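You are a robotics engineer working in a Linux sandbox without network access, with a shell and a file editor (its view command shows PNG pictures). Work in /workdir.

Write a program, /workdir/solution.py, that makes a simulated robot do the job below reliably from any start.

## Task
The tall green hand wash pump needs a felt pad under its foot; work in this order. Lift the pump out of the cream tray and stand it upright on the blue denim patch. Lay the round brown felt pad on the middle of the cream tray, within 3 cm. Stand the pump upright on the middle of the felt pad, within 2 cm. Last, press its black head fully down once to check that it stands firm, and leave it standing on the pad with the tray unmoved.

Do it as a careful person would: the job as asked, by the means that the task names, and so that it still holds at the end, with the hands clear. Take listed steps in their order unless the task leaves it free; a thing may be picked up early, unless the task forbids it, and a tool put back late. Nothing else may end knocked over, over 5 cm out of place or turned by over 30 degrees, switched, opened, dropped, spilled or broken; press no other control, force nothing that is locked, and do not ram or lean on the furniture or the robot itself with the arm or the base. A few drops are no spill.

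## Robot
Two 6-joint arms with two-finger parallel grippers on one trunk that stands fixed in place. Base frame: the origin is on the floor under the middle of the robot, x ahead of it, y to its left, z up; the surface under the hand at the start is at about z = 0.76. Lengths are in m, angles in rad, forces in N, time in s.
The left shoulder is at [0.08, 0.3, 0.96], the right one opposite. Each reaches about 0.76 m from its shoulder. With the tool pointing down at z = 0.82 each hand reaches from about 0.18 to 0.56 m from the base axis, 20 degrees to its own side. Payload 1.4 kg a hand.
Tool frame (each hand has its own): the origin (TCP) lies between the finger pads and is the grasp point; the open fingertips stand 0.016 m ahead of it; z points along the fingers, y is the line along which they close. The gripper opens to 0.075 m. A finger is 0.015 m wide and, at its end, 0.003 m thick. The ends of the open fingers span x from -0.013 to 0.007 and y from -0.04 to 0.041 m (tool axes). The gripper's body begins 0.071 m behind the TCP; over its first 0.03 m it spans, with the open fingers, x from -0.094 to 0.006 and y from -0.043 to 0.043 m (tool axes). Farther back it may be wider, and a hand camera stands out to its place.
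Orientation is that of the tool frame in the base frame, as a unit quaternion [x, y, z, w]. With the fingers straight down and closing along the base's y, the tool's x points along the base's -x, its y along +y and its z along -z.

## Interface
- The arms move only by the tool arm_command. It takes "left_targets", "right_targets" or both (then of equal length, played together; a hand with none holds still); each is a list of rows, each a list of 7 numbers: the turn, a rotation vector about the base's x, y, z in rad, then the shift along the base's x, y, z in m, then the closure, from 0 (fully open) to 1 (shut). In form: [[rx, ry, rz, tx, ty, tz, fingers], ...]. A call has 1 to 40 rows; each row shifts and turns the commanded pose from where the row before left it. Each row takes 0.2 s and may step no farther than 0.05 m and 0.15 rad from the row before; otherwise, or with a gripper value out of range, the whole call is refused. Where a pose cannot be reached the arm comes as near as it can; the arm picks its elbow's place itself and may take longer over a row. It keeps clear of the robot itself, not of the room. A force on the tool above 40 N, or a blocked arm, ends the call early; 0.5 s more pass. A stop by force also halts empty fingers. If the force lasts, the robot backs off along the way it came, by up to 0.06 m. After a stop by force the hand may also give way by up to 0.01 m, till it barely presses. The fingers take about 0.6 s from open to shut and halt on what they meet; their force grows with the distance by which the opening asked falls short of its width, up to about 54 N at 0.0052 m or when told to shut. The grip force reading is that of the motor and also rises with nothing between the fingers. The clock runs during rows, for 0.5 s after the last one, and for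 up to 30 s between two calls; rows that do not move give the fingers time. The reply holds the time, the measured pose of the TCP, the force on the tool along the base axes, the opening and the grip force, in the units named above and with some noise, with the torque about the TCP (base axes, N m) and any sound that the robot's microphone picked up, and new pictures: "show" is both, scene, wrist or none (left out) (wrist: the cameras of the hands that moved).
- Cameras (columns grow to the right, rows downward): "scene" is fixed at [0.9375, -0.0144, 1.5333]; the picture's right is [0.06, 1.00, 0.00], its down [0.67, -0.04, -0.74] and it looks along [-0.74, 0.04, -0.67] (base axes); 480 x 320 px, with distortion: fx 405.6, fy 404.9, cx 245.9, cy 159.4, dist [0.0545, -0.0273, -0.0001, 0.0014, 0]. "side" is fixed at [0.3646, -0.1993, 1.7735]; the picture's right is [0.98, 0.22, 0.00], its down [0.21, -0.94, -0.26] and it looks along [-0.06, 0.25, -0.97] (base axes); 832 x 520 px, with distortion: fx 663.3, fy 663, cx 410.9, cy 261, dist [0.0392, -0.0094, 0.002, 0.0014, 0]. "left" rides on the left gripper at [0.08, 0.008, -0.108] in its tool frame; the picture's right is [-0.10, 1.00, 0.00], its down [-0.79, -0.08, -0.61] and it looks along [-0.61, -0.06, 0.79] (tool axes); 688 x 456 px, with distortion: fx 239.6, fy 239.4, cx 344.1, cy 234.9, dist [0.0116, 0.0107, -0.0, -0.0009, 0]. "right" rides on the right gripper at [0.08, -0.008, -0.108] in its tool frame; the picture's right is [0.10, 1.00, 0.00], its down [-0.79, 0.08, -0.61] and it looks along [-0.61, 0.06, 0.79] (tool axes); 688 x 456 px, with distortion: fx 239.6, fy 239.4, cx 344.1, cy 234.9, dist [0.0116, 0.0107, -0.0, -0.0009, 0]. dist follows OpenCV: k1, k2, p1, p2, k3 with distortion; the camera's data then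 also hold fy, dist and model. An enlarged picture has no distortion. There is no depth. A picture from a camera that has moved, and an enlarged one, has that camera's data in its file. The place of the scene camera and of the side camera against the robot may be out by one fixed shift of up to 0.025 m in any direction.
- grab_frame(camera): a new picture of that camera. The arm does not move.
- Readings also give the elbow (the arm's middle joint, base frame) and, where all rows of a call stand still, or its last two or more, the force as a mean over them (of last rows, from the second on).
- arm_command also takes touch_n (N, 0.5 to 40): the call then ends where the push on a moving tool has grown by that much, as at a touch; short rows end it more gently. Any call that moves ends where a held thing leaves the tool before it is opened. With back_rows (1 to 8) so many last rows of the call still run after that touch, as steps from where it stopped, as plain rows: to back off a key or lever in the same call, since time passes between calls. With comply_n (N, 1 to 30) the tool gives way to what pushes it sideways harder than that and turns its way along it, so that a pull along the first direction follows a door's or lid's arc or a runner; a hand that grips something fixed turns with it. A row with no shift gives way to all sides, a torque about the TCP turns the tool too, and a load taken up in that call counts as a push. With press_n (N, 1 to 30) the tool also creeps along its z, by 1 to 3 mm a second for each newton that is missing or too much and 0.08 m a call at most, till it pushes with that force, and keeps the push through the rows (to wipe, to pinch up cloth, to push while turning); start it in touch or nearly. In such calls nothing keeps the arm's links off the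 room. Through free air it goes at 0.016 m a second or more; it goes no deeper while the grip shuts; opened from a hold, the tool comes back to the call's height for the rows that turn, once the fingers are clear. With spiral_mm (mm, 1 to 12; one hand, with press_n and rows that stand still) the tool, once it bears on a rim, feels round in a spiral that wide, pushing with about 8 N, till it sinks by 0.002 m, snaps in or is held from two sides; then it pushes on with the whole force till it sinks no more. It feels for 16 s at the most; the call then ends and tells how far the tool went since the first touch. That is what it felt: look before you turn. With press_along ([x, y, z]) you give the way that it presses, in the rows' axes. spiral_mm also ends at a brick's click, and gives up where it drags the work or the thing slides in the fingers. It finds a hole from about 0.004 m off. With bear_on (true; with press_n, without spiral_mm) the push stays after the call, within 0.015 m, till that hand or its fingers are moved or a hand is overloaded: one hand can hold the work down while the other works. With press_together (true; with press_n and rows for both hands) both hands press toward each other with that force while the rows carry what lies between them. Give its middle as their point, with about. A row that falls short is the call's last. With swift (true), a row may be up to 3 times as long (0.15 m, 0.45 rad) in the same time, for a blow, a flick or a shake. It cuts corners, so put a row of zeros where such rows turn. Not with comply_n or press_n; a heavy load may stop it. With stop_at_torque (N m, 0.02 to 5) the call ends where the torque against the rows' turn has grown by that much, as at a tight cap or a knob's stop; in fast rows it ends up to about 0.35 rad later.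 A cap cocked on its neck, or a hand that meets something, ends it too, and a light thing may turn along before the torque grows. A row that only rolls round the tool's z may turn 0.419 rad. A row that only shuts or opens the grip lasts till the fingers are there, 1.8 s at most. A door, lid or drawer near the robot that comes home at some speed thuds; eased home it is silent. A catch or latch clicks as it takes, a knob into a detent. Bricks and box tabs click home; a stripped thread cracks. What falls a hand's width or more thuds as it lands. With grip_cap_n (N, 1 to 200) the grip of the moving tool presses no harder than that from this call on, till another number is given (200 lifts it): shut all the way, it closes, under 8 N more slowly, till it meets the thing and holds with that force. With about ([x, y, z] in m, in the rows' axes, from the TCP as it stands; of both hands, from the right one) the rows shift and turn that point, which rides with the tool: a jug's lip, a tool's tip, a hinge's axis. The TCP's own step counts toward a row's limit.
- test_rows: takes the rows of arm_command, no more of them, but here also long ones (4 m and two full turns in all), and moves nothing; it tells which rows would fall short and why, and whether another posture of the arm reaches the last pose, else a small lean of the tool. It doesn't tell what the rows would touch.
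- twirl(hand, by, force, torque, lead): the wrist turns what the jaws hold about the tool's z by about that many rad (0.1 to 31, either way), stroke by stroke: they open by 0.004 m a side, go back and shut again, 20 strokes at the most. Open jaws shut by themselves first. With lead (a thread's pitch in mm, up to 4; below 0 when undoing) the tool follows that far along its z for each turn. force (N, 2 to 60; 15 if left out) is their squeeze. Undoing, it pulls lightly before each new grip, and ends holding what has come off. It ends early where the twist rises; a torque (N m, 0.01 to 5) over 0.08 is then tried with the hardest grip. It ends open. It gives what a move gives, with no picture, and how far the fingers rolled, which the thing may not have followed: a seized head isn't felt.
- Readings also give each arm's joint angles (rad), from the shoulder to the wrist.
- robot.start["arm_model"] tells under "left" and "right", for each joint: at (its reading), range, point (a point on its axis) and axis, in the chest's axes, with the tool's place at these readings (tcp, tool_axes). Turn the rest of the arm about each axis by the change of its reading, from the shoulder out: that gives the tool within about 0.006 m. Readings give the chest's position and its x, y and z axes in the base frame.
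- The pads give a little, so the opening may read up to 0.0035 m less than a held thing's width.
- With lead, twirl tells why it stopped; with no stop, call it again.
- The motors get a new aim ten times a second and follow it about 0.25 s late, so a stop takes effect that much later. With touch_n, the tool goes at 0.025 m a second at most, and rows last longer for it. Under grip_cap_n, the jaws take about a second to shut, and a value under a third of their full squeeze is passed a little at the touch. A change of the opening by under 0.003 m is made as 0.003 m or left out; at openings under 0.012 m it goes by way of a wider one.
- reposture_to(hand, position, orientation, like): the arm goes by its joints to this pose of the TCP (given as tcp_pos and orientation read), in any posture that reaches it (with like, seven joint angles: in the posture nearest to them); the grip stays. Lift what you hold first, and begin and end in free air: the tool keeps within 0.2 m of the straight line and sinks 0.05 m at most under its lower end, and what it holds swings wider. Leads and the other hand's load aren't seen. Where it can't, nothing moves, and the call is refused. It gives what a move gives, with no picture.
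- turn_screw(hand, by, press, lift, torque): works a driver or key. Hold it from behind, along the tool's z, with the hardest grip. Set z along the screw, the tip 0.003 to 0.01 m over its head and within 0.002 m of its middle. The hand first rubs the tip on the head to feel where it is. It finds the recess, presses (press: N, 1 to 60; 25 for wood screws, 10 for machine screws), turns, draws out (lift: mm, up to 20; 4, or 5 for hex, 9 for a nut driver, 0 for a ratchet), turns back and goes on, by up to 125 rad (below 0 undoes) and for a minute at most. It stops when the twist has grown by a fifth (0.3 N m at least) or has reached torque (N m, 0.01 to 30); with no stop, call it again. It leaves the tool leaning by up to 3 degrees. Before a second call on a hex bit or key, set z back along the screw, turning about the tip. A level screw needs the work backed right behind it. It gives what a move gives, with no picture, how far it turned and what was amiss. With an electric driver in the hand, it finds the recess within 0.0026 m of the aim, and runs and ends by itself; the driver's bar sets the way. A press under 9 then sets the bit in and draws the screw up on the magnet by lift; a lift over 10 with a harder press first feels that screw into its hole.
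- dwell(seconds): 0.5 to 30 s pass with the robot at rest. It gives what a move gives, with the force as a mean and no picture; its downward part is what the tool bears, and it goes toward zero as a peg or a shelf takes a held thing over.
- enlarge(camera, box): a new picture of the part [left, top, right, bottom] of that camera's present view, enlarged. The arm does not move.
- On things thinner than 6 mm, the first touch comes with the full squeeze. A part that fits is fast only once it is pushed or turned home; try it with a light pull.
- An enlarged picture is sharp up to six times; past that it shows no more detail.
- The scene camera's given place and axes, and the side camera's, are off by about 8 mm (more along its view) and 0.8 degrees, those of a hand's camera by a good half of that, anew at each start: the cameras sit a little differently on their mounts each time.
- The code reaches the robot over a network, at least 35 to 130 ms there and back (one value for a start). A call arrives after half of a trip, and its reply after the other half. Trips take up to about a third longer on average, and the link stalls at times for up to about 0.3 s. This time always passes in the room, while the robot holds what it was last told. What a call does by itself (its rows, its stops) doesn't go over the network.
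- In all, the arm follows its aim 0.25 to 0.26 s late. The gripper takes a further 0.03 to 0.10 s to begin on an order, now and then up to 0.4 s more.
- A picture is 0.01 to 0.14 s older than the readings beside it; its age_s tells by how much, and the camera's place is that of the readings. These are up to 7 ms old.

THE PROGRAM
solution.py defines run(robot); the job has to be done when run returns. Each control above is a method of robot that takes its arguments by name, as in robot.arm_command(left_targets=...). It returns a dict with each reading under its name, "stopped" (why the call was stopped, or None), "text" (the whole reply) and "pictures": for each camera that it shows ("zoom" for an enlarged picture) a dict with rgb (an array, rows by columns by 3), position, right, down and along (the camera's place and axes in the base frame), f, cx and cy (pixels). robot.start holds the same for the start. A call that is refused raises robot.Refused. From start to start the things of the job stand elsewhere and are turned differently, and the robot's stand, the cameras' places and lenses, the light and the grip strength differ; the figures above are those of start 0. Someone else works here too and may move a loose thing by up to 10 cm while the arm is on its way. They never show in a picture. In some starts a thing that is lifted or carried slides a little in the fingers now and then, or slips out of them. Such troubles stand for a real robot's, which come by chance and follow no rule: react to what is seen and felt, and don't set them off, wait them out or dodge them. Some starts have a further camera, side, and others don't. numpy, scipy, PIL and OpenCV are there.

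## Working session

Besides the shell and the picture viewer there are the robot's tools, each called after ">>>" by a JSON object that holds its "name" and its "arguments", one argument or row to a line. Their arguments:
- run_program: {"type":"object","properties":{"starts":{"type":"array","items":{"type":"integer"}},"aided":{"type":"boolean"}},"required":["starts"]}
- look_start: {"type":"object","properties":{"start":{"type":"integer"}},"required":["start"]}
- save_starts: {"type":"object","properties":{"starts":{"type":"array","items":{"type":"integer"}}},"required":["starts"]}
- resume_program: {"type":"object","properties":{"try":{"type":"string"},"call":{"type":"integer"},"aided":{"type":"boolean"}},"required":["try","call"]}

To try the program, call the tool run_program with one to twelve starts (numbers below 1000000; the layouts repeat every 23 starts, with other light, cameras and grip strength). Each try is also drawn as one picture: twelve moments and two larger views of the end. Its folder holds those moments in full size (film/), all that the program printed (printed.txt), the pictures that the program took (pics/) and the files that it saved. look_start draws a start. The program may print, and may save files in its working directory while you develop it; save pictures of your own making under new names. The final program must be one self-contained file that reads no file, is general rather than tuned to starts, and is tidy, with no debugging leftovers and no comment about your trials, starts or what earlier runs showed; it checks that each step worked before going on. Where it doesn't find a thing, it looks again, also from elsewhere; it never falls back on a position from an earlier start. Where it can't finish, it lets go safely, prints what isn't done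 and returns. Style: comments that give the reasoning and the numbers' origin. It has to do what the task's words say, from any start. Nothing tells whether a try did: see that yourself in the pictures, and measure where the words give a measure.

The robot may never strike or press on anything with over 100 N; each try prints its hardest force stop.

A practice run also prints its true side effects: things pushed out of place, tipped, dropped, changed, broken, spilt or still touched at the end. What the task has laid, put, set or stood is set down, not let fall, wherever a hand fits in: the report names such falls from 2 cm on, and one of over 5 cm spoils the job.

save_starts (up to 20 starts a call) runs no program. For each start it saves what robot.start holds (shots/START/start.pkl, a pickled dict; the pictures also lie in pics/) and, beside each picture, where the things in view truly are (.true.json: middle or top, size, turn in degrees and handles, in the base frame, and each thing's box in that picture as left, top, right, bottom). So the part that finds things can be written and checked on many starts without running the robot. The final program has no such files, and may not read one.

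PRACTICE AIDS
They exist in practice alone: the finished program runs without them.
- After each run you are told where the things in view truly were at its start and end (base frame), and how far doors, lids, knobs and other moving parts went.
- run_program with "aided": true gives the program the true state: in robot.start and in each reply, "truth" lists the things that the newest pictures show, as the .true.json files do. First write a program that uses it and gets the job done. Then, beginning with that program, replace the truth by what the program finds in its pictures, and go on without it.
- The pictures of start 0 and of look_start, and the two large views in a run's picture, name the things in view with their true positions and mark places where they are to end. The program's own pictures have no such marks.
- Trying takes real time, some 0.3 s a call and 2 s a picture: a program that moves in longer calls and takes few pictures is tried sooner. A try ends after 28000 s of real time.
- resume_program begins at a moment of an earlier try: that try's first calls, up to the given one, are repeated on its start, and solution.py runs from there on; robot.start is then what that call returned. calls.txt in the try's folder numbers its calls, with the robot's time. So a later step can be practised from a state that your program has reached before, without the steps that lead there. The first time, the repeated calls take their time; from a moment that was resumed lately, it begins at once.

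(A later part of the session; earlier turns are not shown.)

```bash
cd /workdir; mkdir -p dev; cat > dev/summ.py <<'E'
import pickle,json,glob,sys
import numpy as np
for n in range(40):
    s=pickle.load(open(f'shots/{n}/start.pkl','rb'))
    th={}
    for f in glob.glob(f'shots/{n}/pics/*.true.json'):
        for t in json.load(open(f))['things']: th[t['name']]=t
    p=th['hand wash pump'];h=th.get('hand wash pump head');d=th['denim patch'];f=th.get('felt pad');t=th['guest tray']
    print(n,list(s['pictures']),'L',s['left_tcp_pos'],'R',s['right_tcp_pos'],s['chest position'])
    print('   pump',p['centre'],p['size'],p['yaw'],p['foot_top_z'],'head',h and (h['centre'],h['handles'],h['shut_open']))
    print('   denim',d['centre'],'pad',f and (f['centre'],f['size']),'tray',t['centre'],t['size'],t['yaw'])
    if n<23: print('   others',[(k,v['centre']) for k,v in th.items() if k not in('hand wash pump','hand wash pump head','denim patch','felt pad','guest tray')])
E
python3 dev/summ.py
```

```text
0 ['scene', 'right', 'left', 'side'] L [0.3974, 0.2974, 0.8848] R [0.398, -0.3005, 0.8842] [-0.0, 0.0001, 0.96]
   pump [0.435, 0.05, 0.84] [0.047, 0.047, 0.152] 90.0 [0.764, 0.916] head ([0.442, 0.05, 0.939], [[0.435, 0.05, 0.946]], [0.0, 0.013])
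   denim [0.432, -0.218, 0.763] pad ([0.432, 0.267, 0.762], [0.028, 0.028, 0.004]) tray [0.435, 0.05, 0.777] [0.24, 0.14, 0.035] 90.0
   others [('red wool cake', [0.406, 0.4, 0.79]), ('sewing machine sew key', [0.586, -0.398, 0.925]), ('sewing machine foot lifter', [0.626, -0.353, 0.943]), ('wool winder crank', [0.479, 0.56, 0.829]), ('wool winder spindle', [0.536, 0.56, 0.873]), ('white bobbin', [0.686, -0.22, 0.766]), ('blue thread spool', [0.666, -0.14, 0.781]), ('sewing machine', [0.626, -0.53, 0.899]), ('button press ram', [0.701, 0.129, 0.937]), ('brass thimble', [0.626, -0.06, 0.771]), ('bare steel bobbin', [0.736, -0.26, 0.766])]
1 ['scene', 'right', 'left', 'side'] L [0.399, 0.3007, 0.8855] R [0.3988, -0.3031, 0.8845] [-0.0, 0.0002, 0.9599]
   pump [0.535, 0.05, 0.84] [0.047, 0.047, 0.152] 90.0 [0.764, 0.916] head ([0.542, 0.05, 0.939], [[0.535, 0.05, 0.946]], [0.0, 0.013])
   denim [0.532, -0.218, 0.763] pad ([0.481, 0.289, 0.762], [0.028, 0.028, 0.004]) tray [0.535, 0.05, 0.777] [0.24, 0.14, 0.035] 90.0
   others [('red wool cake', [0.506, 0.4, 0.79]), ('sewing machine sew key', [0.686, -0.398, 0.925]), ('wool winder crank', [0.579, 0.56, 0.829]), ('sewing machine needle bar', [0.714, -0.398, 0.88]), ('sewing machine foot lifter', [0.726, -0.353, 0.943]), ('sewing machine presser foot', [0.728, -0.398, 0.852]), ('wool winder spindle', [0.636, 0.56, 0.873]), ('sewing machine', [0.726, -0.53, 0.899]), ('white bobbin', [0.786, -0.22, 0.766]), ('blue thread spool', [0.766, -0.14, 0.781]), ('brass thimble', [0.726, -0.06, 0.771])]
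2 ['scene', 'right', 'left', 'side'] L [0.3932, 0.2982, 0.8907] R [0.3986, -0.303, 0.8843] [-0.0001, 0.0, 0.9601]
   pump [0.485, 0.05, 0.84] [0.047, 0.047, 0.152] 90.0 [0.764, 0.916] head ([0.492, 0.05, 0.939], [[0.485, 0.05, 0.946]], [0.0, 0.013])
   denim [0.482, -0.218, 0.763] pad ([0.535, 0.208, 0.762], [0.028, 0.028, 0.004]) tray [0.485, 0.05, 0.777] [0.24, 0.14, 0.035] 90.0
   others [('red wool cake', [0.456, 0.4, 0.79]), ('sewing machine sew key', [0.636, -0.398, 0.925]), ('sewing machine foot lifter', [0.676, -0.353, 0.943]), ('sewing machine presser foot', [0.678, -0.398, 0.852]), ('wool winder crank', [0.529, 0.56, 0.829]), ('wool winder spindle', [0.586, 0.56, 0.873]), ('white bobbin', [0.736, -0.22, 0.766]), ('blue thread spool', [0.716, -0.14, 0.781]), ('sewing machine', [0.676, -0.53, 0.899]), ('brass thimble', [0.676, -0.06, 0.771]), ('button press lever', [0.679, 0.098, 1.082])]
3 ['scene', 'right', 'left', 'side'] L [0.3977, 0.2973, 0.8855] R [0.3978, -0.3034, 0.8845] [-0.0001, -0.0001, 0.9601]
   pump [0.435, 0.05, 0.84] [0.047, 0.047, 0.152] 90.0 [0.764, 0.916] head ([0.442, 0.05, 0.939], [[0.435, 0.05, 0.946]], [0.0, 0.013])
   denim [0.432, -0.218, 0.763] pad ([0.461, 0.237, 0.762], [0.028, 0.028, 0.004]) tray [0.435, 0.05, 0.777] [0.24, 0.14, 0.035] 90.0
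   others [('red wool cake', [0.406, 0.4, 0.79]), ('sewing machine sew key', [0.586, -0.398, 0.925]), ('sewing machine foot lifter', [0.626, -0.353, 0.943]), ('wool winder crank', [0.479, 0.56, 0.829]), ('wool winder spindle', [0.536, 0.56, 0.873]), ('white bobbin', [0.686, -0.22, 0.766]), ('blue thread spool', [0.666, -0.14, 0.781]), ('sewing machine', [0.626, -0.53, 0.899]), ('button press ram', [0.701, 0.129, 0.937]), ('brass thimble', [0.626, -0.06, 0.771]), ('bare steel bobbin', [0.736, -0.26, 0.766])]
4 ['scene', 'right', 'left', 'side'] L [0.3973, 0.2977, 0.8853] R [0.3981, -0.3, 0.8842] [-0.0, 0.0001, 0.9598]
   pump [0.485, 0.05, 0.84] [0.047, 0.047, 0.152] 90.0 [0.764, 0.916] head ([0.492, 0.05, 0.939], [[0.485, 0.05, 0.946]], [0.0, 0.013])
   denim [0.482, -0.218, 0.763] pad ([0.467, 0.201, 0.762], [0.028, 0.028, 0.004]) tray [0.485, 0.05, 0.777] [0.24, 0.14, 0.035] 90.0
   others [('red wool cake', [0.456, 0.4, 0.79]), ('sewing machine sew key', [0.636, -0.398, 0.925]), ('sewing machine needle bar', [0.664, -0.398, 0.88]), ('sewing machine foot lifter', [0.676, -0.353, 0.943]), ('sewing machine presser foot', [0.678, -0.398, 0.852]), ('wool winder crank', [0.529, 0.56, 0.829]), ('wool winder spindle', [0.586, 0.56, 0.873]), ('white bobbin', [0.736, -0.22, 0.766]), ('blue thread spool', [0.716, -0.14, 0.781]), ('sewing machine', [0.676, -0.53, 0.899]), ('brass thimble', [0.676, -0.06, 0.771])]
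5 ['scene', 'right', 'left', 'side'] L [0.3994, 0.3008, 0.8851] R [0.3968, -0.3014, 0.8843] [0.0001, -0.0002, 0.9602]
   pump [0.485, 0.05, 0.84] [0.047, 0.047, 0.152] 90.0 [0.764, 0.916] head ([0.492, 0.05, 0.939], [[0.485, 0.05, 0.946]], [0.0, 0.013])
   denim [0.482, -0.218, 0.763] pad ([0.5, 0.219, 0.762], [0.028, 0.028, 0.004]) tray [0.485, 0.05, 0.777] [0.24, 0.14, 0.035] 90.0
   others [('red wool cake', [0.456, 0.4, 0.79]), ('sewing machine sew key', [0.636, -0.398, 0.925]), ('sewing machine foot lifter', [0.676, -0.353, 0.943]), ('wool winder crank', [0.529, 0.56, 0.829]), ('sewing machine presser foot', [0.678, -0.398, 0.852]), ('wool winder spindle', [0.586, 0.56, 0.873]), ('white bobbin', [0.736, -0.22, 0.766]), ('blue thread spool', [0.716, -0.14, 0.781]), ('sewing machine', [0.676, -0.53, 0.899]), ('brass thimble', [0.676, -0.06, 0.771]), ('button press ram', [0.751, 0.129, 0.937])]
6 ['scene', 'right', 'left', 'side'] L [0.3973, 0.2971, 0.8855] R [0.3979, -0.301, 0.8843] [-0.0001, 0.0, 0.9599]
   pump [0.535, 0.05, 0.84] [0.047, 0.047, 0.152] 90.0 [0.764, 0.916] head ([0.542, 0.05, 0.939], [[0.535, 0.05, 0.946]], [0.0, 0.013])
   denim [0.532, -0.218, 0.763] pad ([0.437, 0.263, 0.762], [0.028, 0.028, 0.004]) tray [0.535, 0.05, 0.777] [0.24, 0.14, 0.035] 90.0
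   others [('red wool cake', [0.506, 0.4, 0.79]), ('sewing machine sew key', [0.686, -0.398, 0.925]), ('wool winder crank', [0.579, 0.56, 0.829]), ('sewing machine needle bar', [0.714, -0.398, 0.88]), ('sewing machine foot lifter', [0.726, -0.353, 0.943]), ('sewing machine presser foot', [0.728, -0.398, 0.852]), ('wool winder spindle', [0.636, 0.56, 0.873]), ('white bobbin', [0.786, -0.22, 0.766]), ('sewing machine', [0.726, -0.53, 0.899]), ('blue thread spool', [0.766, -0.14, 0.781]), ('brass thimble', [0.726, -0.06, 0.771])]
7 ['scene', 'right', 'left', 'side'] L [0.3973, 0.3008, 0.8853] R [0.3977, -0.2996, 0.8848] [-0.0, 0.0, 0.9601]
   pump [0.485, 0.05, 0.84] [0.047, 0.047, 0.152] 90.0 [0.764, 0.916] head ([0.492, 0.05, 0.939], [[0.485, 0.05, 0.946]], [0.0, 0.013])
   denim [0.482, -0.218, 0.763] pad ([0.4, 0.27, 0.762], [0.028, 0.028, 0.004]) tray [0.485, 0.05, 0.777] [0.24, 0.14, 0.035] 90.0
   others [('red wool cake', [0.456, 0.4, 0.79]), ('sewing machine sew key', [0.636, -0.398, 0.925]), ('wool winder crank', [0.529, 0.56, 0.829]), ('wool winder spindle', [0.586, 0.56, 0.873]), ('white bobbin', [0.736, -0.22, 0.766]), ('blue thread spool', [0.716, -0.14, 0.781]), ('sewing machine', [0.676, -0.53, 0.899]), ('brass thimble', [0.676, -0.06, 0.771]), ('button press ram', [0.751, 0.129, 0.937]), ('button press lever', [0.679, 0.098, 1.082]), ('white thread spool', [0.676, -0.54, 1.049])]
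8 ['scene', 'right', 'left', 'side'] L [0.3995, 0.3031, 0.8863] R [0.3946, -0.2998, 0.8853] [-0.0, -0.0001, 0.96]
   pump [0.485, 0.1, 0.84] [0.047, 0.047, 0.152] 90.0 [0.764, 0.916] head ([0.492, 0.1, 0.939], [[0.485, 0.1, 0.946]], [0.0, 0.013])
   denim [0.482, -0.168, 0.763] pad ([0.441, 0.301, 0.762], [0.028, 0.028, 0.004]) tray [0.485, 0.1, 0.777] [0.24, 0.14, 0.035] 90.0
   others [('red wool cake', [0.456, 0.45, 0.79]), ('sewing machine needle bar', [0.664, -0.348, 0.88]), ('sewing machine foot lifter', [0.676, -0.303, 0.943]), ('sewing machine presser foot', [0.678, -0.348, 0.852]), ('wool winder crank', [0.529, 0.61, 0.829]), ('sewing machine', [0.676, -0.48, 0.899]), ('wool winder spindle', [0.586, 0.61, 0.873]), ('button press lever', [0.679, 0.148, 1.082]), ('button press ram', [0.751, 0.179, 0.937]), ('white thread spool', [0.676, -0.49, 1.049]), ('white bobbin', [0.736, -0.17, 0.766])]
9 ['scene', 'right', 'left', 'side'] L [0.3978, 0.302, 0.8853] R [0.3987, -0.3032, 0.8846] [-0.0001, -0.0, 0.9601]
   pump [0.485, 0.05, 0.84] [0.047, 0.047, 0.152] 90.0 [0.764, 0.916] head ([0.492, 0.05, 0.939], [[0.485, 0.05, 0.946]], [0.0, 0.013])
   denim [0.482, -0.218, 0.763] pad ([0.561, 0.25, 0.762], [0.028, 0.028, 0.004]) tray [0.485, 0.05, 0.777] [0.24, 0.14, 0.035] 90.0
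   others [('red wool cake', [0.456, 0.4, 0.79]), ('sewing machine sew key', [0.636, -0.398, 0.925]), ('sewing machine foot lifter', [0.676, -0.353, 0.943]), ('wool winder crank', [0.529, 0.56, 0.829]), ('sewing machine presser foot', [0.678, -0.398, 0.852]), ('wool winder spindle', [0.586, 0.56, 0.873]), ('white bobbin', [0.736, -0.22, 0.766]), ('blue thread spool', [0.716, -0.14, 0.781]), ('sewing machine', [0.676, -0.53, 0.899]), ('brass thimble', [0.676, -0.06, 0.771]), ('button press ram', [0.751, 0.129, 0.937])]
10 ['scene', 'right', 'left', 'side'] L [0.3969, 0.2991, 0.886] R [0.3976, -0.3027, 0.8844] [-0.0001, 0.0, 0.9601]
   pump [0.535, 0.1, 0.84] [0.047, 0.047, 0.152] 90.0 [0.764, 0.916] head ([0.542, 0.1, 0.939], [[0.535, 0.1, 0.946]], [0.0, 0.013])
   denim [0.532, -0.168, 0.763] pad ([0.566, 0.308, 0.762], [0.028, 0.028, 0.004]) tray [0.535, 0.1, 0.777] [0.24, 0.14, 0.035] 90.0
   others [('red wool cake', [0.506, 0.45, 0.79]), ('sewing machine sew key', [0.686, -0.348, 0.925]), ('sewing machine foot lifter', [0.726, -0.303, 0.943]), ('sewing machine presser foot', [0.728, -0.348, 0.852]), ('wool winder crank', [0.579, 0.61, 0.829]), ('sewing machine', [0.726, -0.48, 0.899]), ('wool winder spindle', [0.636, 0.61, 0.873]), ('button press lever', [0.729, 0.148, 1.082]), ('sewing machine switch', [0.668, -0.62, 0.85]), ('button press ram', [0.801, 0.179, 0.937]), ('white bobbin', [0.786, -0.17, 0.766])]
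11 ['scene', 'right', 'left', 'side'] L [0.3973, 0.3013, 0.8848] R [0.3986, -0.2971, 0.8836] [-0.0, 0.0001, 0.9599]
   pump [0.485, 0.1, 0.84] [0.047, 0.047, 0.152] 90.0 [0.764, 0.916] head ([0.492, 0.1, 0.939], [[0.485, 0.1, 0.946]], [0.0, 0.013])
   denim [0.482, -0.168, 0.763] pad ([0.565, 0.335, 0.762], [0.028, 0.028, 0.004]) tray [0.485, 0.1, 0.777] [0.24, 0.14, 0.035] 90.0
   others [('red wool cake', [0.456, 0.45, 0.79]), ('sewing machine sew key', [0.636, -0.348, 0.925]), ('wool winder crank', [0.529, 0.61, 0.829]), ('sewing machine', [0.676, -0.48, 0.899]), ('wool winder spindle', [0.586, 0.61, 0.873]), ('button press lever', [0.679, 0.148, 1.082]), ('button press ram', [0.751, 0.179, 0.937]), ('white bobbin', [0.736, -0.17, 0.766]), ('sewing machine switch', [0.618, -0.62, 0.85]), ('blue thread spool', [0.716, -0.09, 0.781]), ('bare steel bobbin', [0.786, -0.21, 0.766])]
12 ['scene', 'right', 'left', 'side'] L [0.3969, 0.3011, 0.885] R [0.3977, -0.3008, 0.8842] [-0.0001, -0.0001, 0.96]
   pump [0.485, 0.05, 0.84] [0.047, 0.047, 0.152] 90.0 [0.764, 0.916] head ([0.492, 0.05, 0.939], [[0.485, 0.05, 0.946]], [0.0, 0.013])
   denim [0.482, -0.218, 0.763] pad ([0.525, 0.229, 0.762], [0.028, 0.028, 0.004]) tray [0.485, 0.05, 0.777] [0.24, 0.14, 0.035] 90.0
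   others [('red wool cake', [0.456, 0.4, 0.79]), ('sewing machine sew key', [0.636, -0.398, 0.925]), ('sewing machine foot lifter', [0.676, -0.353, 0.943]), ('wool winder crank', [0.529, 0.56, 0.829]), ('sewing machine presser foot', [0.678, -0.398, 0.852]), ('wool winder spindle', [0.586, 0.56, 0.873]), ('white bobbin', [0.736, -0.22, 0.766]), ('blue thread spool', [0.716, -0.14, 0.781]), ('sewing machine', [0.676, -0.53, 0.899]), ('brass thimble', [0.676, -0.06, 0.771]), ('button press ram', [0.751, 0.129, 0.937])]
13 ['scene', 'right', 'left', 'side'] L [0.3972, 0.2993, 0.8858] R [0.3989, -0.2974, 0.8848] [-0.0, -0.0001, 0.96]
   pump [0.435, 0.0, 0.84] [0.047, 0.047, 0.152] 90.0 [0.764, 0.916] head ([0.442, 0.0, 0.939], [[0.435, 0.0, 0.946]], [0.0, 0.013])
   denim [0.432, -0.268, 0.763] pad ([0.36, 0.152, 0.762], [0.028, 0.028, 0.004]) tray [0.435, 0.0, 0.777] [0.24, 0.14, 0.035] 90.0
   others [('red wool cake', [0.406, 0.35, 0.79]), ('wool winder crank', [0.479, 0.51, 0.829]), ('sewing machine sew key', [0.586, -0.448, 0.925]), ('wool winder spindle', [0.536, 0.51, 0.873]), ('sewing machine foot lifter', [0.626, -0.403, 0.943]), ('sewing machine needle bar', [0.614, -0.448, 0.88]), ('sewing machine presser foot', [0.628, -0.448, 0.852]), ('blue thread spool', [0.666, -0.19, 0.781]), ('white bobbin', [0.686, -0.27, 0.766]), ('brass thimble', [0.626, -0.11, 0.771]), ('bare steel bobbin', [0.736, -0.31, 0.766])]
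14 ['scene', 'right', 'left', 'side'] L [0.3971, 0.3005, 0.8852] R [0.3974, -0.3008, 0.8845] [0.0001, -0.0001, 0.96]
   pump [0.485, 0.05, 0.84] [0.047, 0.047, 0.152] 90.0 [0.764, 0.916] head ([0.492, 0.05, 0.939], [[0.485, 0.05, 0.946]], [0.0, 0.013])
   denim [0.482, -0.218, 0.763] pad ([0.462, 0.214, 0.762], [0.028, 0.028, 0.004]) tray [0.485, 0.05, 0.777] [0.24, 0.14, 0.035] 90.0
   others [('red wool cake', [0.456, 0.4, 0.79]), ('sewing machine sew key', [0.636, -0.398, 0.925]), ('sewing machine foot lifter', [0.676, -0.353, 0.943]), ('wool winder crank', [0.529, 0.56, 0.829]), ('sewing machine presser foot', [0.678, -0.398, 0.852]), ('wool winder spindle', [0.586, 0.56, 0.873]), ('white bobbin', [0.736, -0.22, 0.766]), ('blue thread spool', [0.716, -0.14, 0.781]), ('sewing machine', [0.676, -0.53, 0.899]), ('brass thimble', [0.676, -0.06, 0.771]), ('button press ram', [0.751, 0.129, 0.937])]
15 ['scene', 'right', 'left', 'side'] L [0.3978, 0.2975, 0.8851] R [0.3979, -0.3006, 0.8845] [0.0, -0.0, 0.9599]
   pump [0.485, 0.05, 0.84] [0.047, 0.047, 0.152] 90.0 [0.764, 0.916] head ([0.492, 0.05, 0.939], [[0.485, 0.05, 0.946]], [0.0, 0.013])
   denim [0.482, -0.218, 0.763] pad ([0.559, 0.216, 0.762], [0.028, 0.028, 0.004]) tray [0.485, 0.05, 0.777] [0.24, 0.14, 0.035] 90.0
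   others [('red wool cake', [0.456, 0.4, 0.79]), ('sewing machine sew key', [0.636, -0.398, 0.925]), ('sewing machine foot lifter', [0.676, -0.353, 0.943]), ('sewing machine presser foot', [0.678, -0.398, 0.852]), ('wool winder crank', [0.529, 0.56, 0.829]), ('wool winder spindle', [0.586, 0.56, 0.873]), ('white bobbin', [0.736, -0.22, 0.766]), ('blue thread spool', [0.716, -0.14, 0.781]), ('sewing machine', [0.676, -0.53, 0.899]), ('brass thimble', [0.676, -0.06, 0.771]), ('button press ram', [0.751, 0.129, 0.937])]
16 ['scene', 'right', 'left', 'side'] L [0.3986, 0.3009, 0.886] R [0.3971, -0.3001, 0.8848] [0.0001, 0.0001, 0.9598]
   pump [0.435, 0.05, 0.84] [0.047, 0.047, 0.152] 90.0 [0.764, 0.916] head ([0.442, 0.05, 0.939], [[0.435, 0.05, 0.946]], [0.0, 0.013])
   denim [0.432, -0.218, 0.763] pad ([0.41, 0.233, 0.762], [0.028, 0.028, 0.004]) tray [0.435, 0.05, 0.777] [0.24, 0.14, 0.035] 90.0
   others [('red wool cake', [0.406, 0.4, 0.79]), ('sewing machine sew key', [0.586, -0.398, 0.925]), ('wool winder crank', [0.479, 0.56, 0.829]), ('wool winder spindle', [0.536, 0.56, 0.873]), ('white bobbin', [0.686, -0.22, 0.766]), ('blue thread spool', [0.666, -0.14, 0.781]), ('sewing machine', [0.626, -0.53, 0.899]), ('brass thimble', [0.626, -0.06, 0.771]), ('button press ram', [0.701, 0.129, 0.937]), ('bare steel bobbin', [0.736, -0.26, 0.766]), ('button press lever', [0.629, 0.098, 1.082])]
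17 ['scene', 'right', 'left', 'side'] L [0.397, 0.2971, 0.885] R [0.3977, -0.3007, 0.8833] [-0.0001, -0.0001, 0.96]
   pump [0.435, 0.05, 0.84] [0.047, 0.047, 0.152] 90.0 [0.764, 0.916] head ([0.442, 0.05, 0.939], [[0.435, 0.05, 0.946]], [0.0, 0.013])
   denim [0.432, -0.218, 0.763] pad ([0.381, 0.285, 0.762], [0.028, 0.028, 0.004]) tray [0.435, 0.05, 0.777] [0.24, 0.14, 0.035] 90.0
   others [('red wool cake', [0.406, 0.4, 0.79]), ('sewing machine sew key', [0.586, -0.398, 0.925]), ('sewing machine foot lifter', [0.626, -0.353, 0.943]), ('sewing machine presser foot', [0.628, -0.398, 0.852]), ('wool winder crank', [0.479, 0.56, 0.829]), ('wool winder spindle', [0.536, 0.56, 0.873]), ('white bobbin', [0.686, -0.22, 0.766]), ('blue thread spool', [0.666, -0.14, 0.781]), ('sewing machine', [0.626, -0.53, 0.899]), ('brass thimble', [0.626, -0.06, 0.771]), ('button press ram', [0.701, 0.129, 0.937])]
18 ['scene', 'right', 'left', 'side'] L [0.398, 0.2981, 0.8864] R [0.3978, -0.3, 0.8855] [0.0001, -0.0001, 0.9599]
   pump [0.485, 0.1, 0.84] [0.047, 0.047, 0.152] 90.0 [0.764, 0.916] head ([0.492, 0.1, 0.939], [[0.485, 0.1, 0.946]], [0.0, 0.013])
   denim [0.482, -0.168, 0.763] pad ([0.556, 0.254, 0.762], [0.028, 0.028, 0.004]) tray [0.485, 0.1, 0.777] [0.24, 0.14, 0.035] 90.0
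   others [('red wool cake', [0.456, 0.45, 0.79]), ('sewing machine sew key', [0.636, -0.348, 0.925]), ('sewing machine needle bar', [0.664, -0.348, 0.88]), ('sewing machine foot lifter', [0.676, -0.303, 0.943]), ('sewing machine presser foot', [0.678, -0.348, 0.852]), ('wool winder crank', [0.529, 0.61, 0.829]), ('sewing machine', [0.676, -0.48, 0.899]), ('wool winder spindle', [0.586, 0.61, 0.873]), ('button press lever', [0.679, 0.148, 1.082]), ('button press ram', [0.751, 0.179, 0.937]), ('white bobbin', [0.736, -0.17, 0.766])]
19 ['scene', 'right', 'left', 'side'] L [0.3965, 0.2997, 0.8844] R [0.3939, -0.3025, 0.8845] [-0.0001, -0.0002, 0.9601]
   pump [0.485, 0.1, 0.84] [0.047, 0.047, 0.152] 90.0 [0.764, 0.916] head ([0.492, 0.1, 0.939], [[0.485, 0.1, 0.946]], [0.0, 0.013])
   denim [0.482, -0.168, 0.763] pad ([0.503, 0.332, 0.762], [0.028, 0.028, 0.004]) tray [0.485, 0.1, 0.777] [0.24, 0.14, 0.035] 90.0
   others [('red wool cake', [0.456, 0.45, 0.79]), ('wool winder crank', [0.529, 0.61, 0.829]), ('sewing machine', [0.676, -0.48, 0.899]), ('wool winder spindle', [0.586, 0.61, 0.873]), ('white thread spool', [0.676, -0.49, 1.049]), ('button press lever', [0.679, 0.148, 1.082]), ('button press ram', [0.751, 0.179, 0.937]), ('white bobbin', [0.736, -0.17, 0.766]), ('sewing machine switch', [0.618, -0.62, 0.85]), ('blue thread spool', [0.716, -0.09, 0.781]), ('bare steel bobbin', [0.786, -0.21, 0.766])]
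20 ['scene', 'right', 'left', 'side'] L [0.3934, 0.2978, 0.8933] R [0.3985, -0.3031, 0.8839] [0.0001, -0.0001, 0.9601]
   pump [0.485, 0.05, 0.84] [0.047, 0.047, 0.152] 90.0 [0.764, 0.916] head ([0.492, 0.05, 0.939], [[0.485, 0.05, 0.946]], [0.0, 0.013])
   denim [0.482, -0.218, 0.763] pad ([0.422, 0.261, 0.762], [0.028, 0.028, 0.004]) tray [0.485, 0.05, 0.777] [0.24, 0.14, 0.035] 90.0
   others [('red wool cake', [0.456, 0.4, 0.79]), ('sewing machine sew key', [0.636, -0.398, 0.925]), ('sewing machine foot lifter', [0.676, -0.353, 0.943]), ('wool winder crank', [0.529, 0.56, 0.829]), ('wool winder spindle', [0.586, 0.56, 0.873]), ('white bobbin', [0.736, -0.22, 0.766]), ('blue thread spool', [0.716, -0.14, 0.781]), ('sewing machine', [0.676, -0.53, 0.899]), ('brass thimble', [0.676, -0.06, 0.771]), ('button press lever', [0.679, 0.098, 1.082]), ('button press ram', [0.751, 0.129, 0.937])]
21 ['scene', 'right', 'left', 'side'] L [0.3976, 0.3007, 0.8858] R [0.3993, -0.3007, 0.8851] [-0.0002, -0.0, 0.9598]
   pump [0.535, 0.05, 0.84] [0.047, 0.047, 0.152] 90.0 [0.764, 0.916] head ([0.542, 0.05, 0.939], [[0.535, 0.05, 0.946]], [0.0, 0.013])
   denim [0.532, -0.218, 0.763] pad ([0.495, 0.248, 0.762], [0.028, 0.028, 0.004]) tray [0.535, 0.05, 0.777] [0.24, 0.14, 0.035] 90.0
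   others [('red wool cake', [0.506, 0.4, 0.79]), ('sewing machine sew key', [0.686, -0.398, 0.925]), ('wool winder crank', [0.579, 0.56, 0.829]), ('sewing machine foot lifter', [0.726, -0.353, 0.943]), ('sewing machine presser foot', [0.728, -0.398, 0.852]), ('wool winder spindle', [0.636, 0.56, 0.873]), ('white bobbin', [0.786, -0.22, 0.766]), ('blue thread spool', [0.766, -0.14, 0.781]), ('sewing machine', [0.726, -0.53, 0.899]), ('brass thimble', [0.726, -0.06, 0.771]), ('button press lever', [0.729, 0.098, 1.082])]
22 ['scene', 'right', 'left', 'side'] L [0.3983, 0.2966, 0.8859] R [0.3981, -0.2971, 0.8846] [-0.0001, 0.0001, 0.9601]
   pump [0.485, 0.0, 0.84] [0.047, 0.047, 0.152] 90.0 [0.764, 0.916] head ([0.492, 0.0, 0.939], [[0.485, 0.0, 0.946]], [0.0, 0.013])
   denim [0.482, -0.268, 0.763] pad ([0.555, 0.179, 0.762], [0.028, 0.028, 0.004]) tray [0.485, 0.0, 0.777] [0.24, 0.14, 0.035] 90.0
   others [('red wool cake', [0.456, 0.35, 0.79]), ('wool winder crank', [0.529, 0.51, 0.829]), ('sewing machine sew key', [0.636, -0.448, 0.925]), ('wool winder spindle', [0.586, 0.51, 0.873]), ('sewing machine foot lifter', [0.676, -0.403, 0.943]), ('sewing machine needle bar', [0.664, -0.448, 0.88]), ('sewing machine presser foot', [0.678, -0.448, 0.852]), ('blue thread spool', [0.716, -0.19, 0.781]), ('brass thimble', [0.676, -0.11, 0.771]), ('white bobbin', [0.736, -0.27, 0.766]), ('bare steel bobbin', [0.786, -0.31, 0.766])]
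23 ['scene', 'right', 'left', 'side'] L [0.3979, 0.3011, 0.8861] R [0.3983, -0.3009, 0.8849] [0.0001, -0.0001, 0.9601]
   pump [0.435, 0.05, 0.84] [0.047, 0.047, 0.152] 90.0 [0.764, 0.916] head ([0.442, 0.05, 0.939], [[0.435, 0.05, 0.946]], [0.0, 0.013])
   denim [0.432, -0.218, 0.763] pad ([0.432, 0.267, 0.762], [0.028, 0.028, 0.004]) tray [0.435, 0.05, 0.777] [0.24, 0.14, 0.035] 90.0
24 ['scene', 'right', 'left', 'side'] L [0.399, 0.3005, 0.8865] R [0.3991, -0.2974, 0.8845] [0.0001, 0.0002, 0.9601]
   pump [0.535, 0.05, 0.84] [0.047, 0.047, 0.152] 90.0 [0.764, 0.916] head ([0.542, 0.05, 0.939], [[0.535, 0.05, 0.946]], [0.0, 0.013])
   denim [0.532, -0.218, 0.763] pad ([0.481, 0.289, 0.762], [0.028, 0.028, 0.004]) tray [0.535, 0.05, 0.777] [0.24, 0.14, 0.035] 90.0
25 ['scene', 'right', 'left', 'side'] L [0.3941, 0.2981, 0.8921] R [0.399, -0.2998, 0.8844] [0.0002, 0.0, 0.96]
   pump [0.485, 0.05, 0.84] [0.047, 0.047, 0.152] 90.0 [0.764, 0.916] head ([0.492, 0.05, 0.939], [[0.485, 0.05, 0.946]], [0.0, 0.013])
   denim [0.482, -0.218, 0.763] pad ([0.535, 0.208, 0.762], [0.028, 0.028, 0.004]) tray [0.485, 0.05, 0.777] [0.24, 0.14, 0.035] 90.0
26 ['scene', 'right', 'left', 'side'] L [0.398, 0.2996, 0.886] R [0.3985, -0.2996, 0.8855] [0.0001, 0.0001, 0.9601]
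   pump [0.435, 0.05, 0.84] [0.047, 0.047, 0.152] 90.0 [0.764, 0.916] head ([0.442, 0.05, 0.939], [[0.435, 0.05, 0.946]], [0.0, 0.013])
   denim [0.432, -0.218, 0.763] pad ([0.461, 0.237, 0.762], [0.028, 0.028, 0.004]) tray [0.435, 0.05, 0.777] [0.24, 0.14, 0.035] 90.0
27 ['scene', 'right', 'left', 'side'] L [0.3972, 0.2986, 0.8867] R [0.3986, -0.2999, 0.8856] [-0.0001, 0.0, 0.9602]
   pump [0.485, 0.05, 0.84] [0.047, 0.047, 0.152] 90.0 [0.764, 0.916] head ([0.492, 0.05, 0.939], [[0.485, 0.05, 0.946]], [0.0, 0.013])
   denim [0.482, -0.218, 0.763] pad ([0.467, 0.201, 0.762], [0.028, 0.028, 0.004]) tray [0.485, 0.05, 0.777] [0.24, 0.14, 0.035] 90.0
28 ['scene', 'right', 'left', 'side'] L [0.3995, 0.2997, 0.8852] R [0.3968, -0.3005, 0.8846] [0.0002, -0.0001, 0.96]
   pump [0.485, 0.05, 0.84] [0.047, 0.047, 0.152] 90.0 [0.764, 0.916] head ([0.492, 0.05, 0.939], [[0.485, 0.05, 0.946]], [0.0, 0.013])
   denim [0.482, -0.218, 0.763] pad ([0.5, 0.219, 0.762], [0.028, 0.028, 0.004]) tray [0.485, 0.05, 0.777] [0.24, 0.14, 0.035] 90.0
29 ['scene', 'right', 'left', 'side'] L [0.3973, 0.3006, 0.8849] R [0.3978, -0.3031, 0.8845] [-0.0002, 0.0001, 0.9601]
   pump [0.535, 0.05, 0.84] [0.047, 0.047, 0.152] 90.0 [0.764, 0.916] head ([0.542, 0.05, 0.939], [[0.535, 0.05, 0.946]], [0.0, 0.013])
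   denim [0.532, -0.218, 0.763] pad ([0.437, 0.263, 0.762], [0.028, 0.028, 0.004]) tray [0.535, 0.05, 0.777] [0.24, 0.14, 0.035] 90.0
30 ['scene', 'right', 'left', 'side'] L [0.3973, 0.3015, 0.8855] R [0.3973, -0.3013, 0.8845] [-0.0002, -0.0001, 0.96]
   pump [0.485, 0.05, 0.84] [0.047, 0.047, 0.152] 90.0 [0.764, 0.916] head ([0.492, 0.05, 0.939], [[0.485, 0.05, 0.946]], [0.0, 0.013])
   denim [0.482, -0.218, 0.763] pad ([0.4, 0.27, 0.762], [0.028, 0.028, 0.004]) tray [0.485, 0.05, 0.777] [0.24, 0.14, 0.035] 90.0
31 ['scene', 'right', 'left', 'side'] L [0.3992, 0.2989, 0.8852] R [0.394, -0.3025, 0.8844] [0.0, -0.0, 0.96]
   pump [0.485, 0.1, 0.84] [0.047, 0.047, 0.152] 90.0 [0.764, 0.916] head ([0.492, 0.1, 0.939], [[0.485, 0.1, 0.946]], [0.0, 0.013])
   denim [0.482, -0.168, 0.763] pad ([0.441, 0.301, 0.762], [0.028, 0.028, 0.004]) tray [0.485, 0.1, 0.777] [0.24, 0.14, 0.035] 90.0
32 ['scene', 'right', 'left', 'side'] L [0.3983, 0.2993, 0.8871] R [0.3996, -0.2998, 0.8857] [0.0001, 0.0, 0.9601]
   pump [0.485, 0.05, 0.84] [0.047, 0.047, 0.152] 90.0 [0.764, 0.916] head ([0.492, 0.05, 0.939], [[0.485, 0.05, 0.946]], [0.0, 0.013])
   denim [0.482, -0.218, 0.763] pad ([0.561, 0.25, 0.762], [0.028, 0.028, 0.004]) tray [0.485, 0.05, 0.777] [0.24, 0.14, 0.035] 90.0
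33 ['scene', 'right', 'left', 'side'] L [0.397, 0.3029, 0.8871] R [0.3983, -0.2996, 0.8855] [-0.0001, -0.0, 0.96]
   pump [0.535, 0.1, 0.84] [0.047, 0.047, 0.152] 90.0 [0.764, 0.916] head ([0.542, 0.1, 0.939], [[0.535, 0.1, 0.946]], [0.0, 0.013])
   denim [0.532, -0.168, 0.763] pad ([0.566, 0.308, 0.762], [0.028, 0.028, 0.004]) tray [0.535, 0.1, 0.777] [0.24, 0.14, 0.035] 90.0
34 ['scene', 'right', 'left', 'side'] L [0.3977, 0.2975, 0.8859] R [0.4002, -0.3006, 0.8862] [0.0001, 0.0001, 0.96]
   pump [0.485, 0.1, 0.84] [0.047, 0.047, 0.152] 90.0 [0.764, 0.916] head ([0.492, 0.1, 0.939], [[0.485, 0.1, 0.946]], [0.0, 0.013])
   denim [0.482, -0.168, 0.763] pad ([0.565, 0.335, 0.762], [0.028, 0.028, 0.004]) tray [0.485, 0.1, 0.777] [0.24, 0.14, 0.035] 90.0
35 ['scene', 'right', 'left', 'side'] L [0.3967, 0.3012, 0.885] R [0.3974, -0.3008, 0.8842] [0.0001, -0.0, 0.9601]
   pump [0.485, 0.05, 0.84] [0.047, 0.047, 0.152] 90.0 [0.764, 0.916] head ([0.492, 0.05, 0.939], [[0.485, 0.05, 0.946]], [0.0, 0.013])
   denim [0.482, -0.218, 0.763] pad ([0.525, 0.229, 0.762], [0.028, 0.028, 0.004]) tray [0.485, 0.05, 0.777] [0.24, 0.14, 0.035] 90.0
36 ['scene', 'right', 'left', 'side'] L [0.3971, 0.2974, 0.8859] R [0.3995, -0.3005, 0.8849] [-0.0, -0.0001, 0.96]
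   pump [0.435, 0.0, 0.84] [0.047, 0.047, 0.152] 90.0 [0.764, 0.916] head ([0.442, 0.0, 0.939], [[0.435, 0.0, 0.946]], [0.0, 0.013])
   denim [0.432, -0.268, 0.763] pad ([0.36, 0.152, 0.762], [0.028, 0.028, 0.004]) tray [0.435, 0.0, 0.777] [0.24, 0.14, 0.035] 90.0
37 ['scene', 'right', 'left', 'side'] L [0.3976, 0.2986, 0.8849] R [0.3976, -0.2997, 0.8843] [0.0001, -0.0, 0.9599]
   pump [0.485, 0.05, 0.84] [0.047, 0.047, 0.152] 90.0 [0.764, 0.916] head ([0.492, 0.05, 0.939], [[0.485, 0.05, 0.946]], [0.0, 0.013])
   denim [0.482, -0.218, 0.763] pad ([0.462, 0.214, 0.762], [0.028, 0.028, 0.004]) tray [0.485, 0.05, 0.777] [0.24, 0.14, 0.035] 90.0
38 ['scene', 'right', 'left', 'side'] L [0.3979, 0.2994, 0.8864] R [0.3983, -0.3, 0.8855] [0.0001, 0.0001, 0.9599]
   pump [0.485, 0.05, 0.84] [0.047, 0.047, 0.152] 90.0 [0.764, 0.916] head ([0.492, 0.05, 0.939], [[0.485, 0.05, 0.946]], [0.0, 0.013])
   denim [0.482, -0.218, 0.763] pad ([0.559, 0.216, 0.762], [0.028, 0.028, 0.004]) tray [0.485, 0.05, 0.777] [0.24, 0.14, 0.035] 90.0
39 ['scene', 'right', 'left', 'side'] L [0.3984, 0.299, 0.8857] R [0.3967, -0.3024, 0.8845] [-0.0001, 0.0, 0.9599]
   pump [0.435, 0.05, 0.84] [0.047, 0.047, 0.152] 90.0 [0.764, 0.916] head ([0.442, 0.05, 0.939], [[0.435, 0.05, 0.946]], [0.0, 0.013])
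   denim [0.432, -0.218, 0.763] pad ([0.41, 0.233, 0.762], [0.028, 0.028, 0.004]) tray [0.435, 0.05, 0.777] [0.24, 0.14, 0.035] 90.0
```

```bash
cd /workdir; cat > dev/mont.py <<'E'
import pickle,sys,cv2,numpy as np
cam=sys.argv[1]; ns=[int(a) for a in sys.argv[3:]]; cols=int(sys.argv[2])
ims=[]
for n in ns:
    s=pickle.load(open(f'shots/{n}/start.pkl','rb'))
    im=s['pictures'][cam]['rgb'][...,::-1].copy()
    cv2.putText(im,str(n),(5,20),0,0.7,(0,255,255),2)
    ims.append(im)
H=max(i.shape[0] for i in ims);W=max(i.shape[1] for i in ims)
rows=(len(ims)+cols-1)//cols
M=np.zeros((rows*H,cols*W,3),np.uint8)
for k,i in enumerate(ims): M[k//cols*H:k//cols*H+i.shape[0],k%cols*W:k%cols*W+i.shape[1]]=i
cv2.imwrite(f'dev/m_{cam}.png',M);print(M.shape)
E
python3 dev/mont.py scene 4 0 1 2 3 4 5 6 7 8 9 10 11 12 13 14 15; python3 dev/mont.py left 3 0 1 2 8 10 13 17 22 19;  python3 dev/mont.py side 2 0 1 10 13
python3 - <<'E'
import pickle
for n in range(0,40,1):
    s=pickle.load(open(f'/workdir/shots/{n}/start.pkl','rb'))
    print(n,[(c,p['position'].round(2).tolist(),p['rgb'].shape[:2],p['f']) for c,p in s['pictures'].items() if c!='right'])
E
```

```text
(1280, 1920, 3)
(1368, 2064, 3)
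(1040, 1664, 3)
0 [('scene', [0.94, -0.01, 1.53], (320, 480), 405.6), ('left', [0.32, 0.31, 0.99], (456, 688), 239.6), ('side', [0.36, -0.2, 1.77], (520, 832), 663.3)]
1 [('scene', [0.87, -0.39, 1.55], (320, 480), 370.1), ('left', [0.32, 0.31, 0.99], (456, 688), 239.6), ('side', [0.59, 0.53, 1.58], (520, 832), 575.2)]
2 [('scene', [0.64, -1.26, 1.82], (320, 480), 427.6), ('left', [0.32, 0.31, 1.0], (456, 688), 239.6), ('side', [0.19, -0.14, 1.73], (520, 832), 645.1)]
3 [('scene', [0.89, 0.02, 1.56], (320, 480), 404.9), ('left', [0.32, 0.31, 0.99], (456, 688), 239.6), ('side', [0.28, -0.04, 1.78], (520, 832), 692.6)]
4 [('scene', [0.67, -0.41, 1.57], (320, 480), 356.6), ('left', [0.32, 0.31, 0.99], (456, 688), 239.6), ('side', [0.13, 0.06, 1.71], (520, 832), 692.6)]
5 [('scene', [0.8, 0.22, 1.61], (320, 480), 380.1), ('left', [0.32, 0.31, 0.99], (456, 688), 239.6), ('side', [0.24, 0.09, 1.75], (520, 832), 669.7)]
6 [('scene', [0.66, -0.64, 1.38], (320, 480), 329.3), ('left', [0.32, 0.31, 0.99], (456, 688), 239.6), ('side', [0.1, -0.1, 1.72], (520, 832), 692.6)]
7 [('scene', [0.58, -0.96, 1.57], (320, 480), 427.6), ('left', [0.32, 0.31, 0.99], (456, 688), 239.6), ('side', [0.47, -0.24, 1.74], (520, 832), 634.7)]
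8 [('scene', [0.85, 0.45, 1.49], (320, 480), 368.2), ('left', [0.32, 0.31, 0.99], (456, 688), 239.6), ('side', [0.78, -0.42, 1.55], (520, 832), 629.9)]
9 [('scene', [0.86, 0.36, 1.56], (320, 480), 339.3), ('left', [0.32, 0.31, 0.99], (456, 688), 239.6), ('side', [0.35, -0.14, 1.79], (520, 832), 572.6)]
10 [('scene', [0.59, -0.93, 1.69], (320, 480), 427.6), ('left', [0.32, 0.31, 0.99], (456, 688), 239.6), ('side', [0.22, -0.16, 1.78], (520, 832), 622.4)]
11 [('scene', [0.91, -0.13, 1.66], (320, 480), 427.6), ('left', [0.32, 0.31, 0.99], (456, 688), 239.6), ('side', [0.34, -0.19, 1.81], (520, 832), 678.6)]
12 [('scene', [0.59, 0.46, 1.6], (320, 480), 353.6), ('left', [0.32, 0.31, 0.99], (456, 688), 239.6), ('side', [0.25, -0.0, 1.76], (520, 832), 692.6)]
13 [('scene', [0.61, 0.35, 1.65], (320, 480), 427.6), ('left', [0.32, 0.31, 0.99], (456, 688), 239.6), ('side', [-0.36, -0.76, 2.17], (520, 832), 692.6)]
14 [('scene', [0.88, -0.15, 1.56], (320, 480), 379.1), ('left', [0.32, 0.31, 0.99], (456, 688), 239.6), ('side', [0.24, 0.13, 1.73], (520, 832), 591.1)]
15 [('scene', [0.71, -0.6, 1.4], (320, 480), 335.4), ('left', [0.32, 0.31, 0.99], (456, 688), 239.6), ('side', [0.2, -0.14, 1.74], (520, 832), 628.6)]
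16 [('scene', [0.79, -0.02, 1.61], (320, 480), 399.1), ('left', [0.32, 0.31, 0.99], (456, 688), 239.6), ('side', [0.05, -0.11, 1.7], (520, 832), 662.4)]
17 [('scene', [-0.11, 0.44, 1.52], (320, 480), 381.2), ('left', [0.32, 0.31, 0.99], (456, 688), 239.6), ('side', [0.34, -0.15, 1.79], (520, 832), 574.9)]
18 [('scene', [0.66, -0.47, 1.6], (320, 480), 395.5), ('left', [0.32, 0.31, 0.99], (456, 688), 239.6), ('side', [0.15, -0.08, 1.76], (520, 832), 692.6)]
19 [('scene', [0.62, -1.35, 1.75], (320, 480), 427.6), ('left', [0.32, 0.31, 0.99], (456, 688), 239.6), ('side', [0.43, -0.09, 1.82], (520, 832), 692.6)]
20 [('scene', [0.61, -0.63, 1.41], (320, 480), 335.2), ('left', [0.32, 0.31, 1.0], (456, 688), 239.6), ('side', [0.16, -0.11, 1.75], (520, 832), 662.0)]
21 [('scene', [0.85, -0.21, 1.61], (320, 480), 390.8), ('left', [0.32, 0.31, 0.99], (456, 688), 239.6), ('side', [0.21, -0.0, 1.75], (520, 832), 692.6)]
22 [('scene', [0.77, 0.58, 1.38], (320, 480), 341.3), ('left', [0.32, 0.31, 0.99], (456, 688), 239.6), ('side', [0.32, 0.21, 1.75], (520, 832), 646.1)]
23 [('scene', [0.21, -0.13, 1.77], (320, 480), 355.3), ('left', [0.32, 0.31, 0.99], (456, 688), 239.6), ('side', [0.82, 0.61, 1.18], (520, 832), 515.7)]
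24 [('scene', [0.86, -0.33, 1.58], (320, 480), 375.7), ('left', [0.32, 0.31, 0.99], (456, 688), 239.6), ('side', [0.95, 0.31, 1.52], (520, 832), 624.3)]
25 [('scene', [0.69, -0.59, 1.39], (320, 480), 331.2), ('left', [0.32, 0.31, 1.0], (456, 688), 239.6), ('side', [0.26, 0.06, 1.75], (520, 832), 692.6)]
26 [('scene', [0.78, 0.16, 1.63], (320, 480), 381.0), ('left', [0.32, 0.31, 0.99], (456, 688), 239.6), ('side', [0.16, -0.01, 1.76], (520, 832), 692.6)]
27 [('scene', [0.93, -0.13, 1.51], (320, 480), 376.4), ('left', [0.32, 0.31, 0.99], (456, 688), 239.6), ('side', [0.27, 0.19, 1.72], (520, 832), 573.3)]
28 [('scene', [0.77, -0.56, 1.89], (320, 480), 427.6), ('left', [0.32, 0.31, 0.99], (456, 688), 239.6), ('side', [0.13, 0.1, 1.71], (520, 832), 692.6)]
29 [('scene', [0.62, -0.65, 1.39], (320, 480), 329.3), ('left', [0.32, 0.31, 0.99], (456, 688), 239.6), ('side', [0.27, -0.02, 1.78], (520, 832), 692.6)]
30 [('scene', [0.31, 0.49, 1.62], (320, 480), 347.5), ('left', [0.32, 0.31, 0.99], (456, 688), 239.6), ('side', [0.31, -0.27, 1.74], (520, 832), 676.0)]
31 [('scene', [-0.25, 0.44, 1.29], (320, 480), 392.7), ('left', [0.32, 0.31, 0.99], (456, 688), 239.6), ('side', [0.8, 0.64, 1.28], (520, 832), 532.0)]
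32 [('scene', [0.56, 0.48, 1.62], (320, 480), 345.5), ('left', [0.32, 0.31, 0.99], (456, 688), 239.6), ('side', [0.12, 0.11, 1.74], (520, 832), 692.6)]
33 [('scene', [0.82, -0.28, 1.67], (320, 480), 418.9), ('left', [0.32, 0.31, 0.99], (456, 688), 239.6), ('side', [0.28, -0.05, 1.8], (520, 832), 676.9)]
34 [('scene', [0.67, 0.64, 1.52], (320, 480), 326.7), ('left', [0.32, 0.31, 0.99], (456, 688), 239.6), ('side', [0.35, -0.05, 1.84], (520, 832), 512.9)]
35 [('scene', [0.56, -0.66, 1.38], (320, 480), 329.0), ('left', [0.32, 0.31, 0.99], (456, 688), 239.6), ('side', [0.33, 0.0, 1.78], (520, 832), 692.6)]
36 [('scene', [0.83, 0.43, 1.42], (320, 480), 419.9), ('left', [0.32, 0.31, 0.99], (456, 688), 239.6), ('side', [0.16, 0.16, 1.77], (520, 832), 580.9)]
37 [('scene', [0.87, 0.08, 1.58], (320, 480), 407.6), ('left', [0.32, 0.31, 0.99], (456, 688), 239.6), ('side', [0.28, -0.01, 1.75], (520, 832), 692.6)]
38 [('scene', [0.85, 0.32, 1.56], (320, 480), 344.7), ('left', [0.32, 0.31, 0.99], (456, 688), 239.6), ('side', [0.34, -0.06, 1.77], (520, 832), 584.7)]
39 [('scene', [0.79, -0.26, 1.56], (320, 480), 376.1), ('left', [0.32, 0.31, 0.99], (456, 688), 239.6), ('side', [0.26, -0.04, 1.76], (520, 832), 692.6)]
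```

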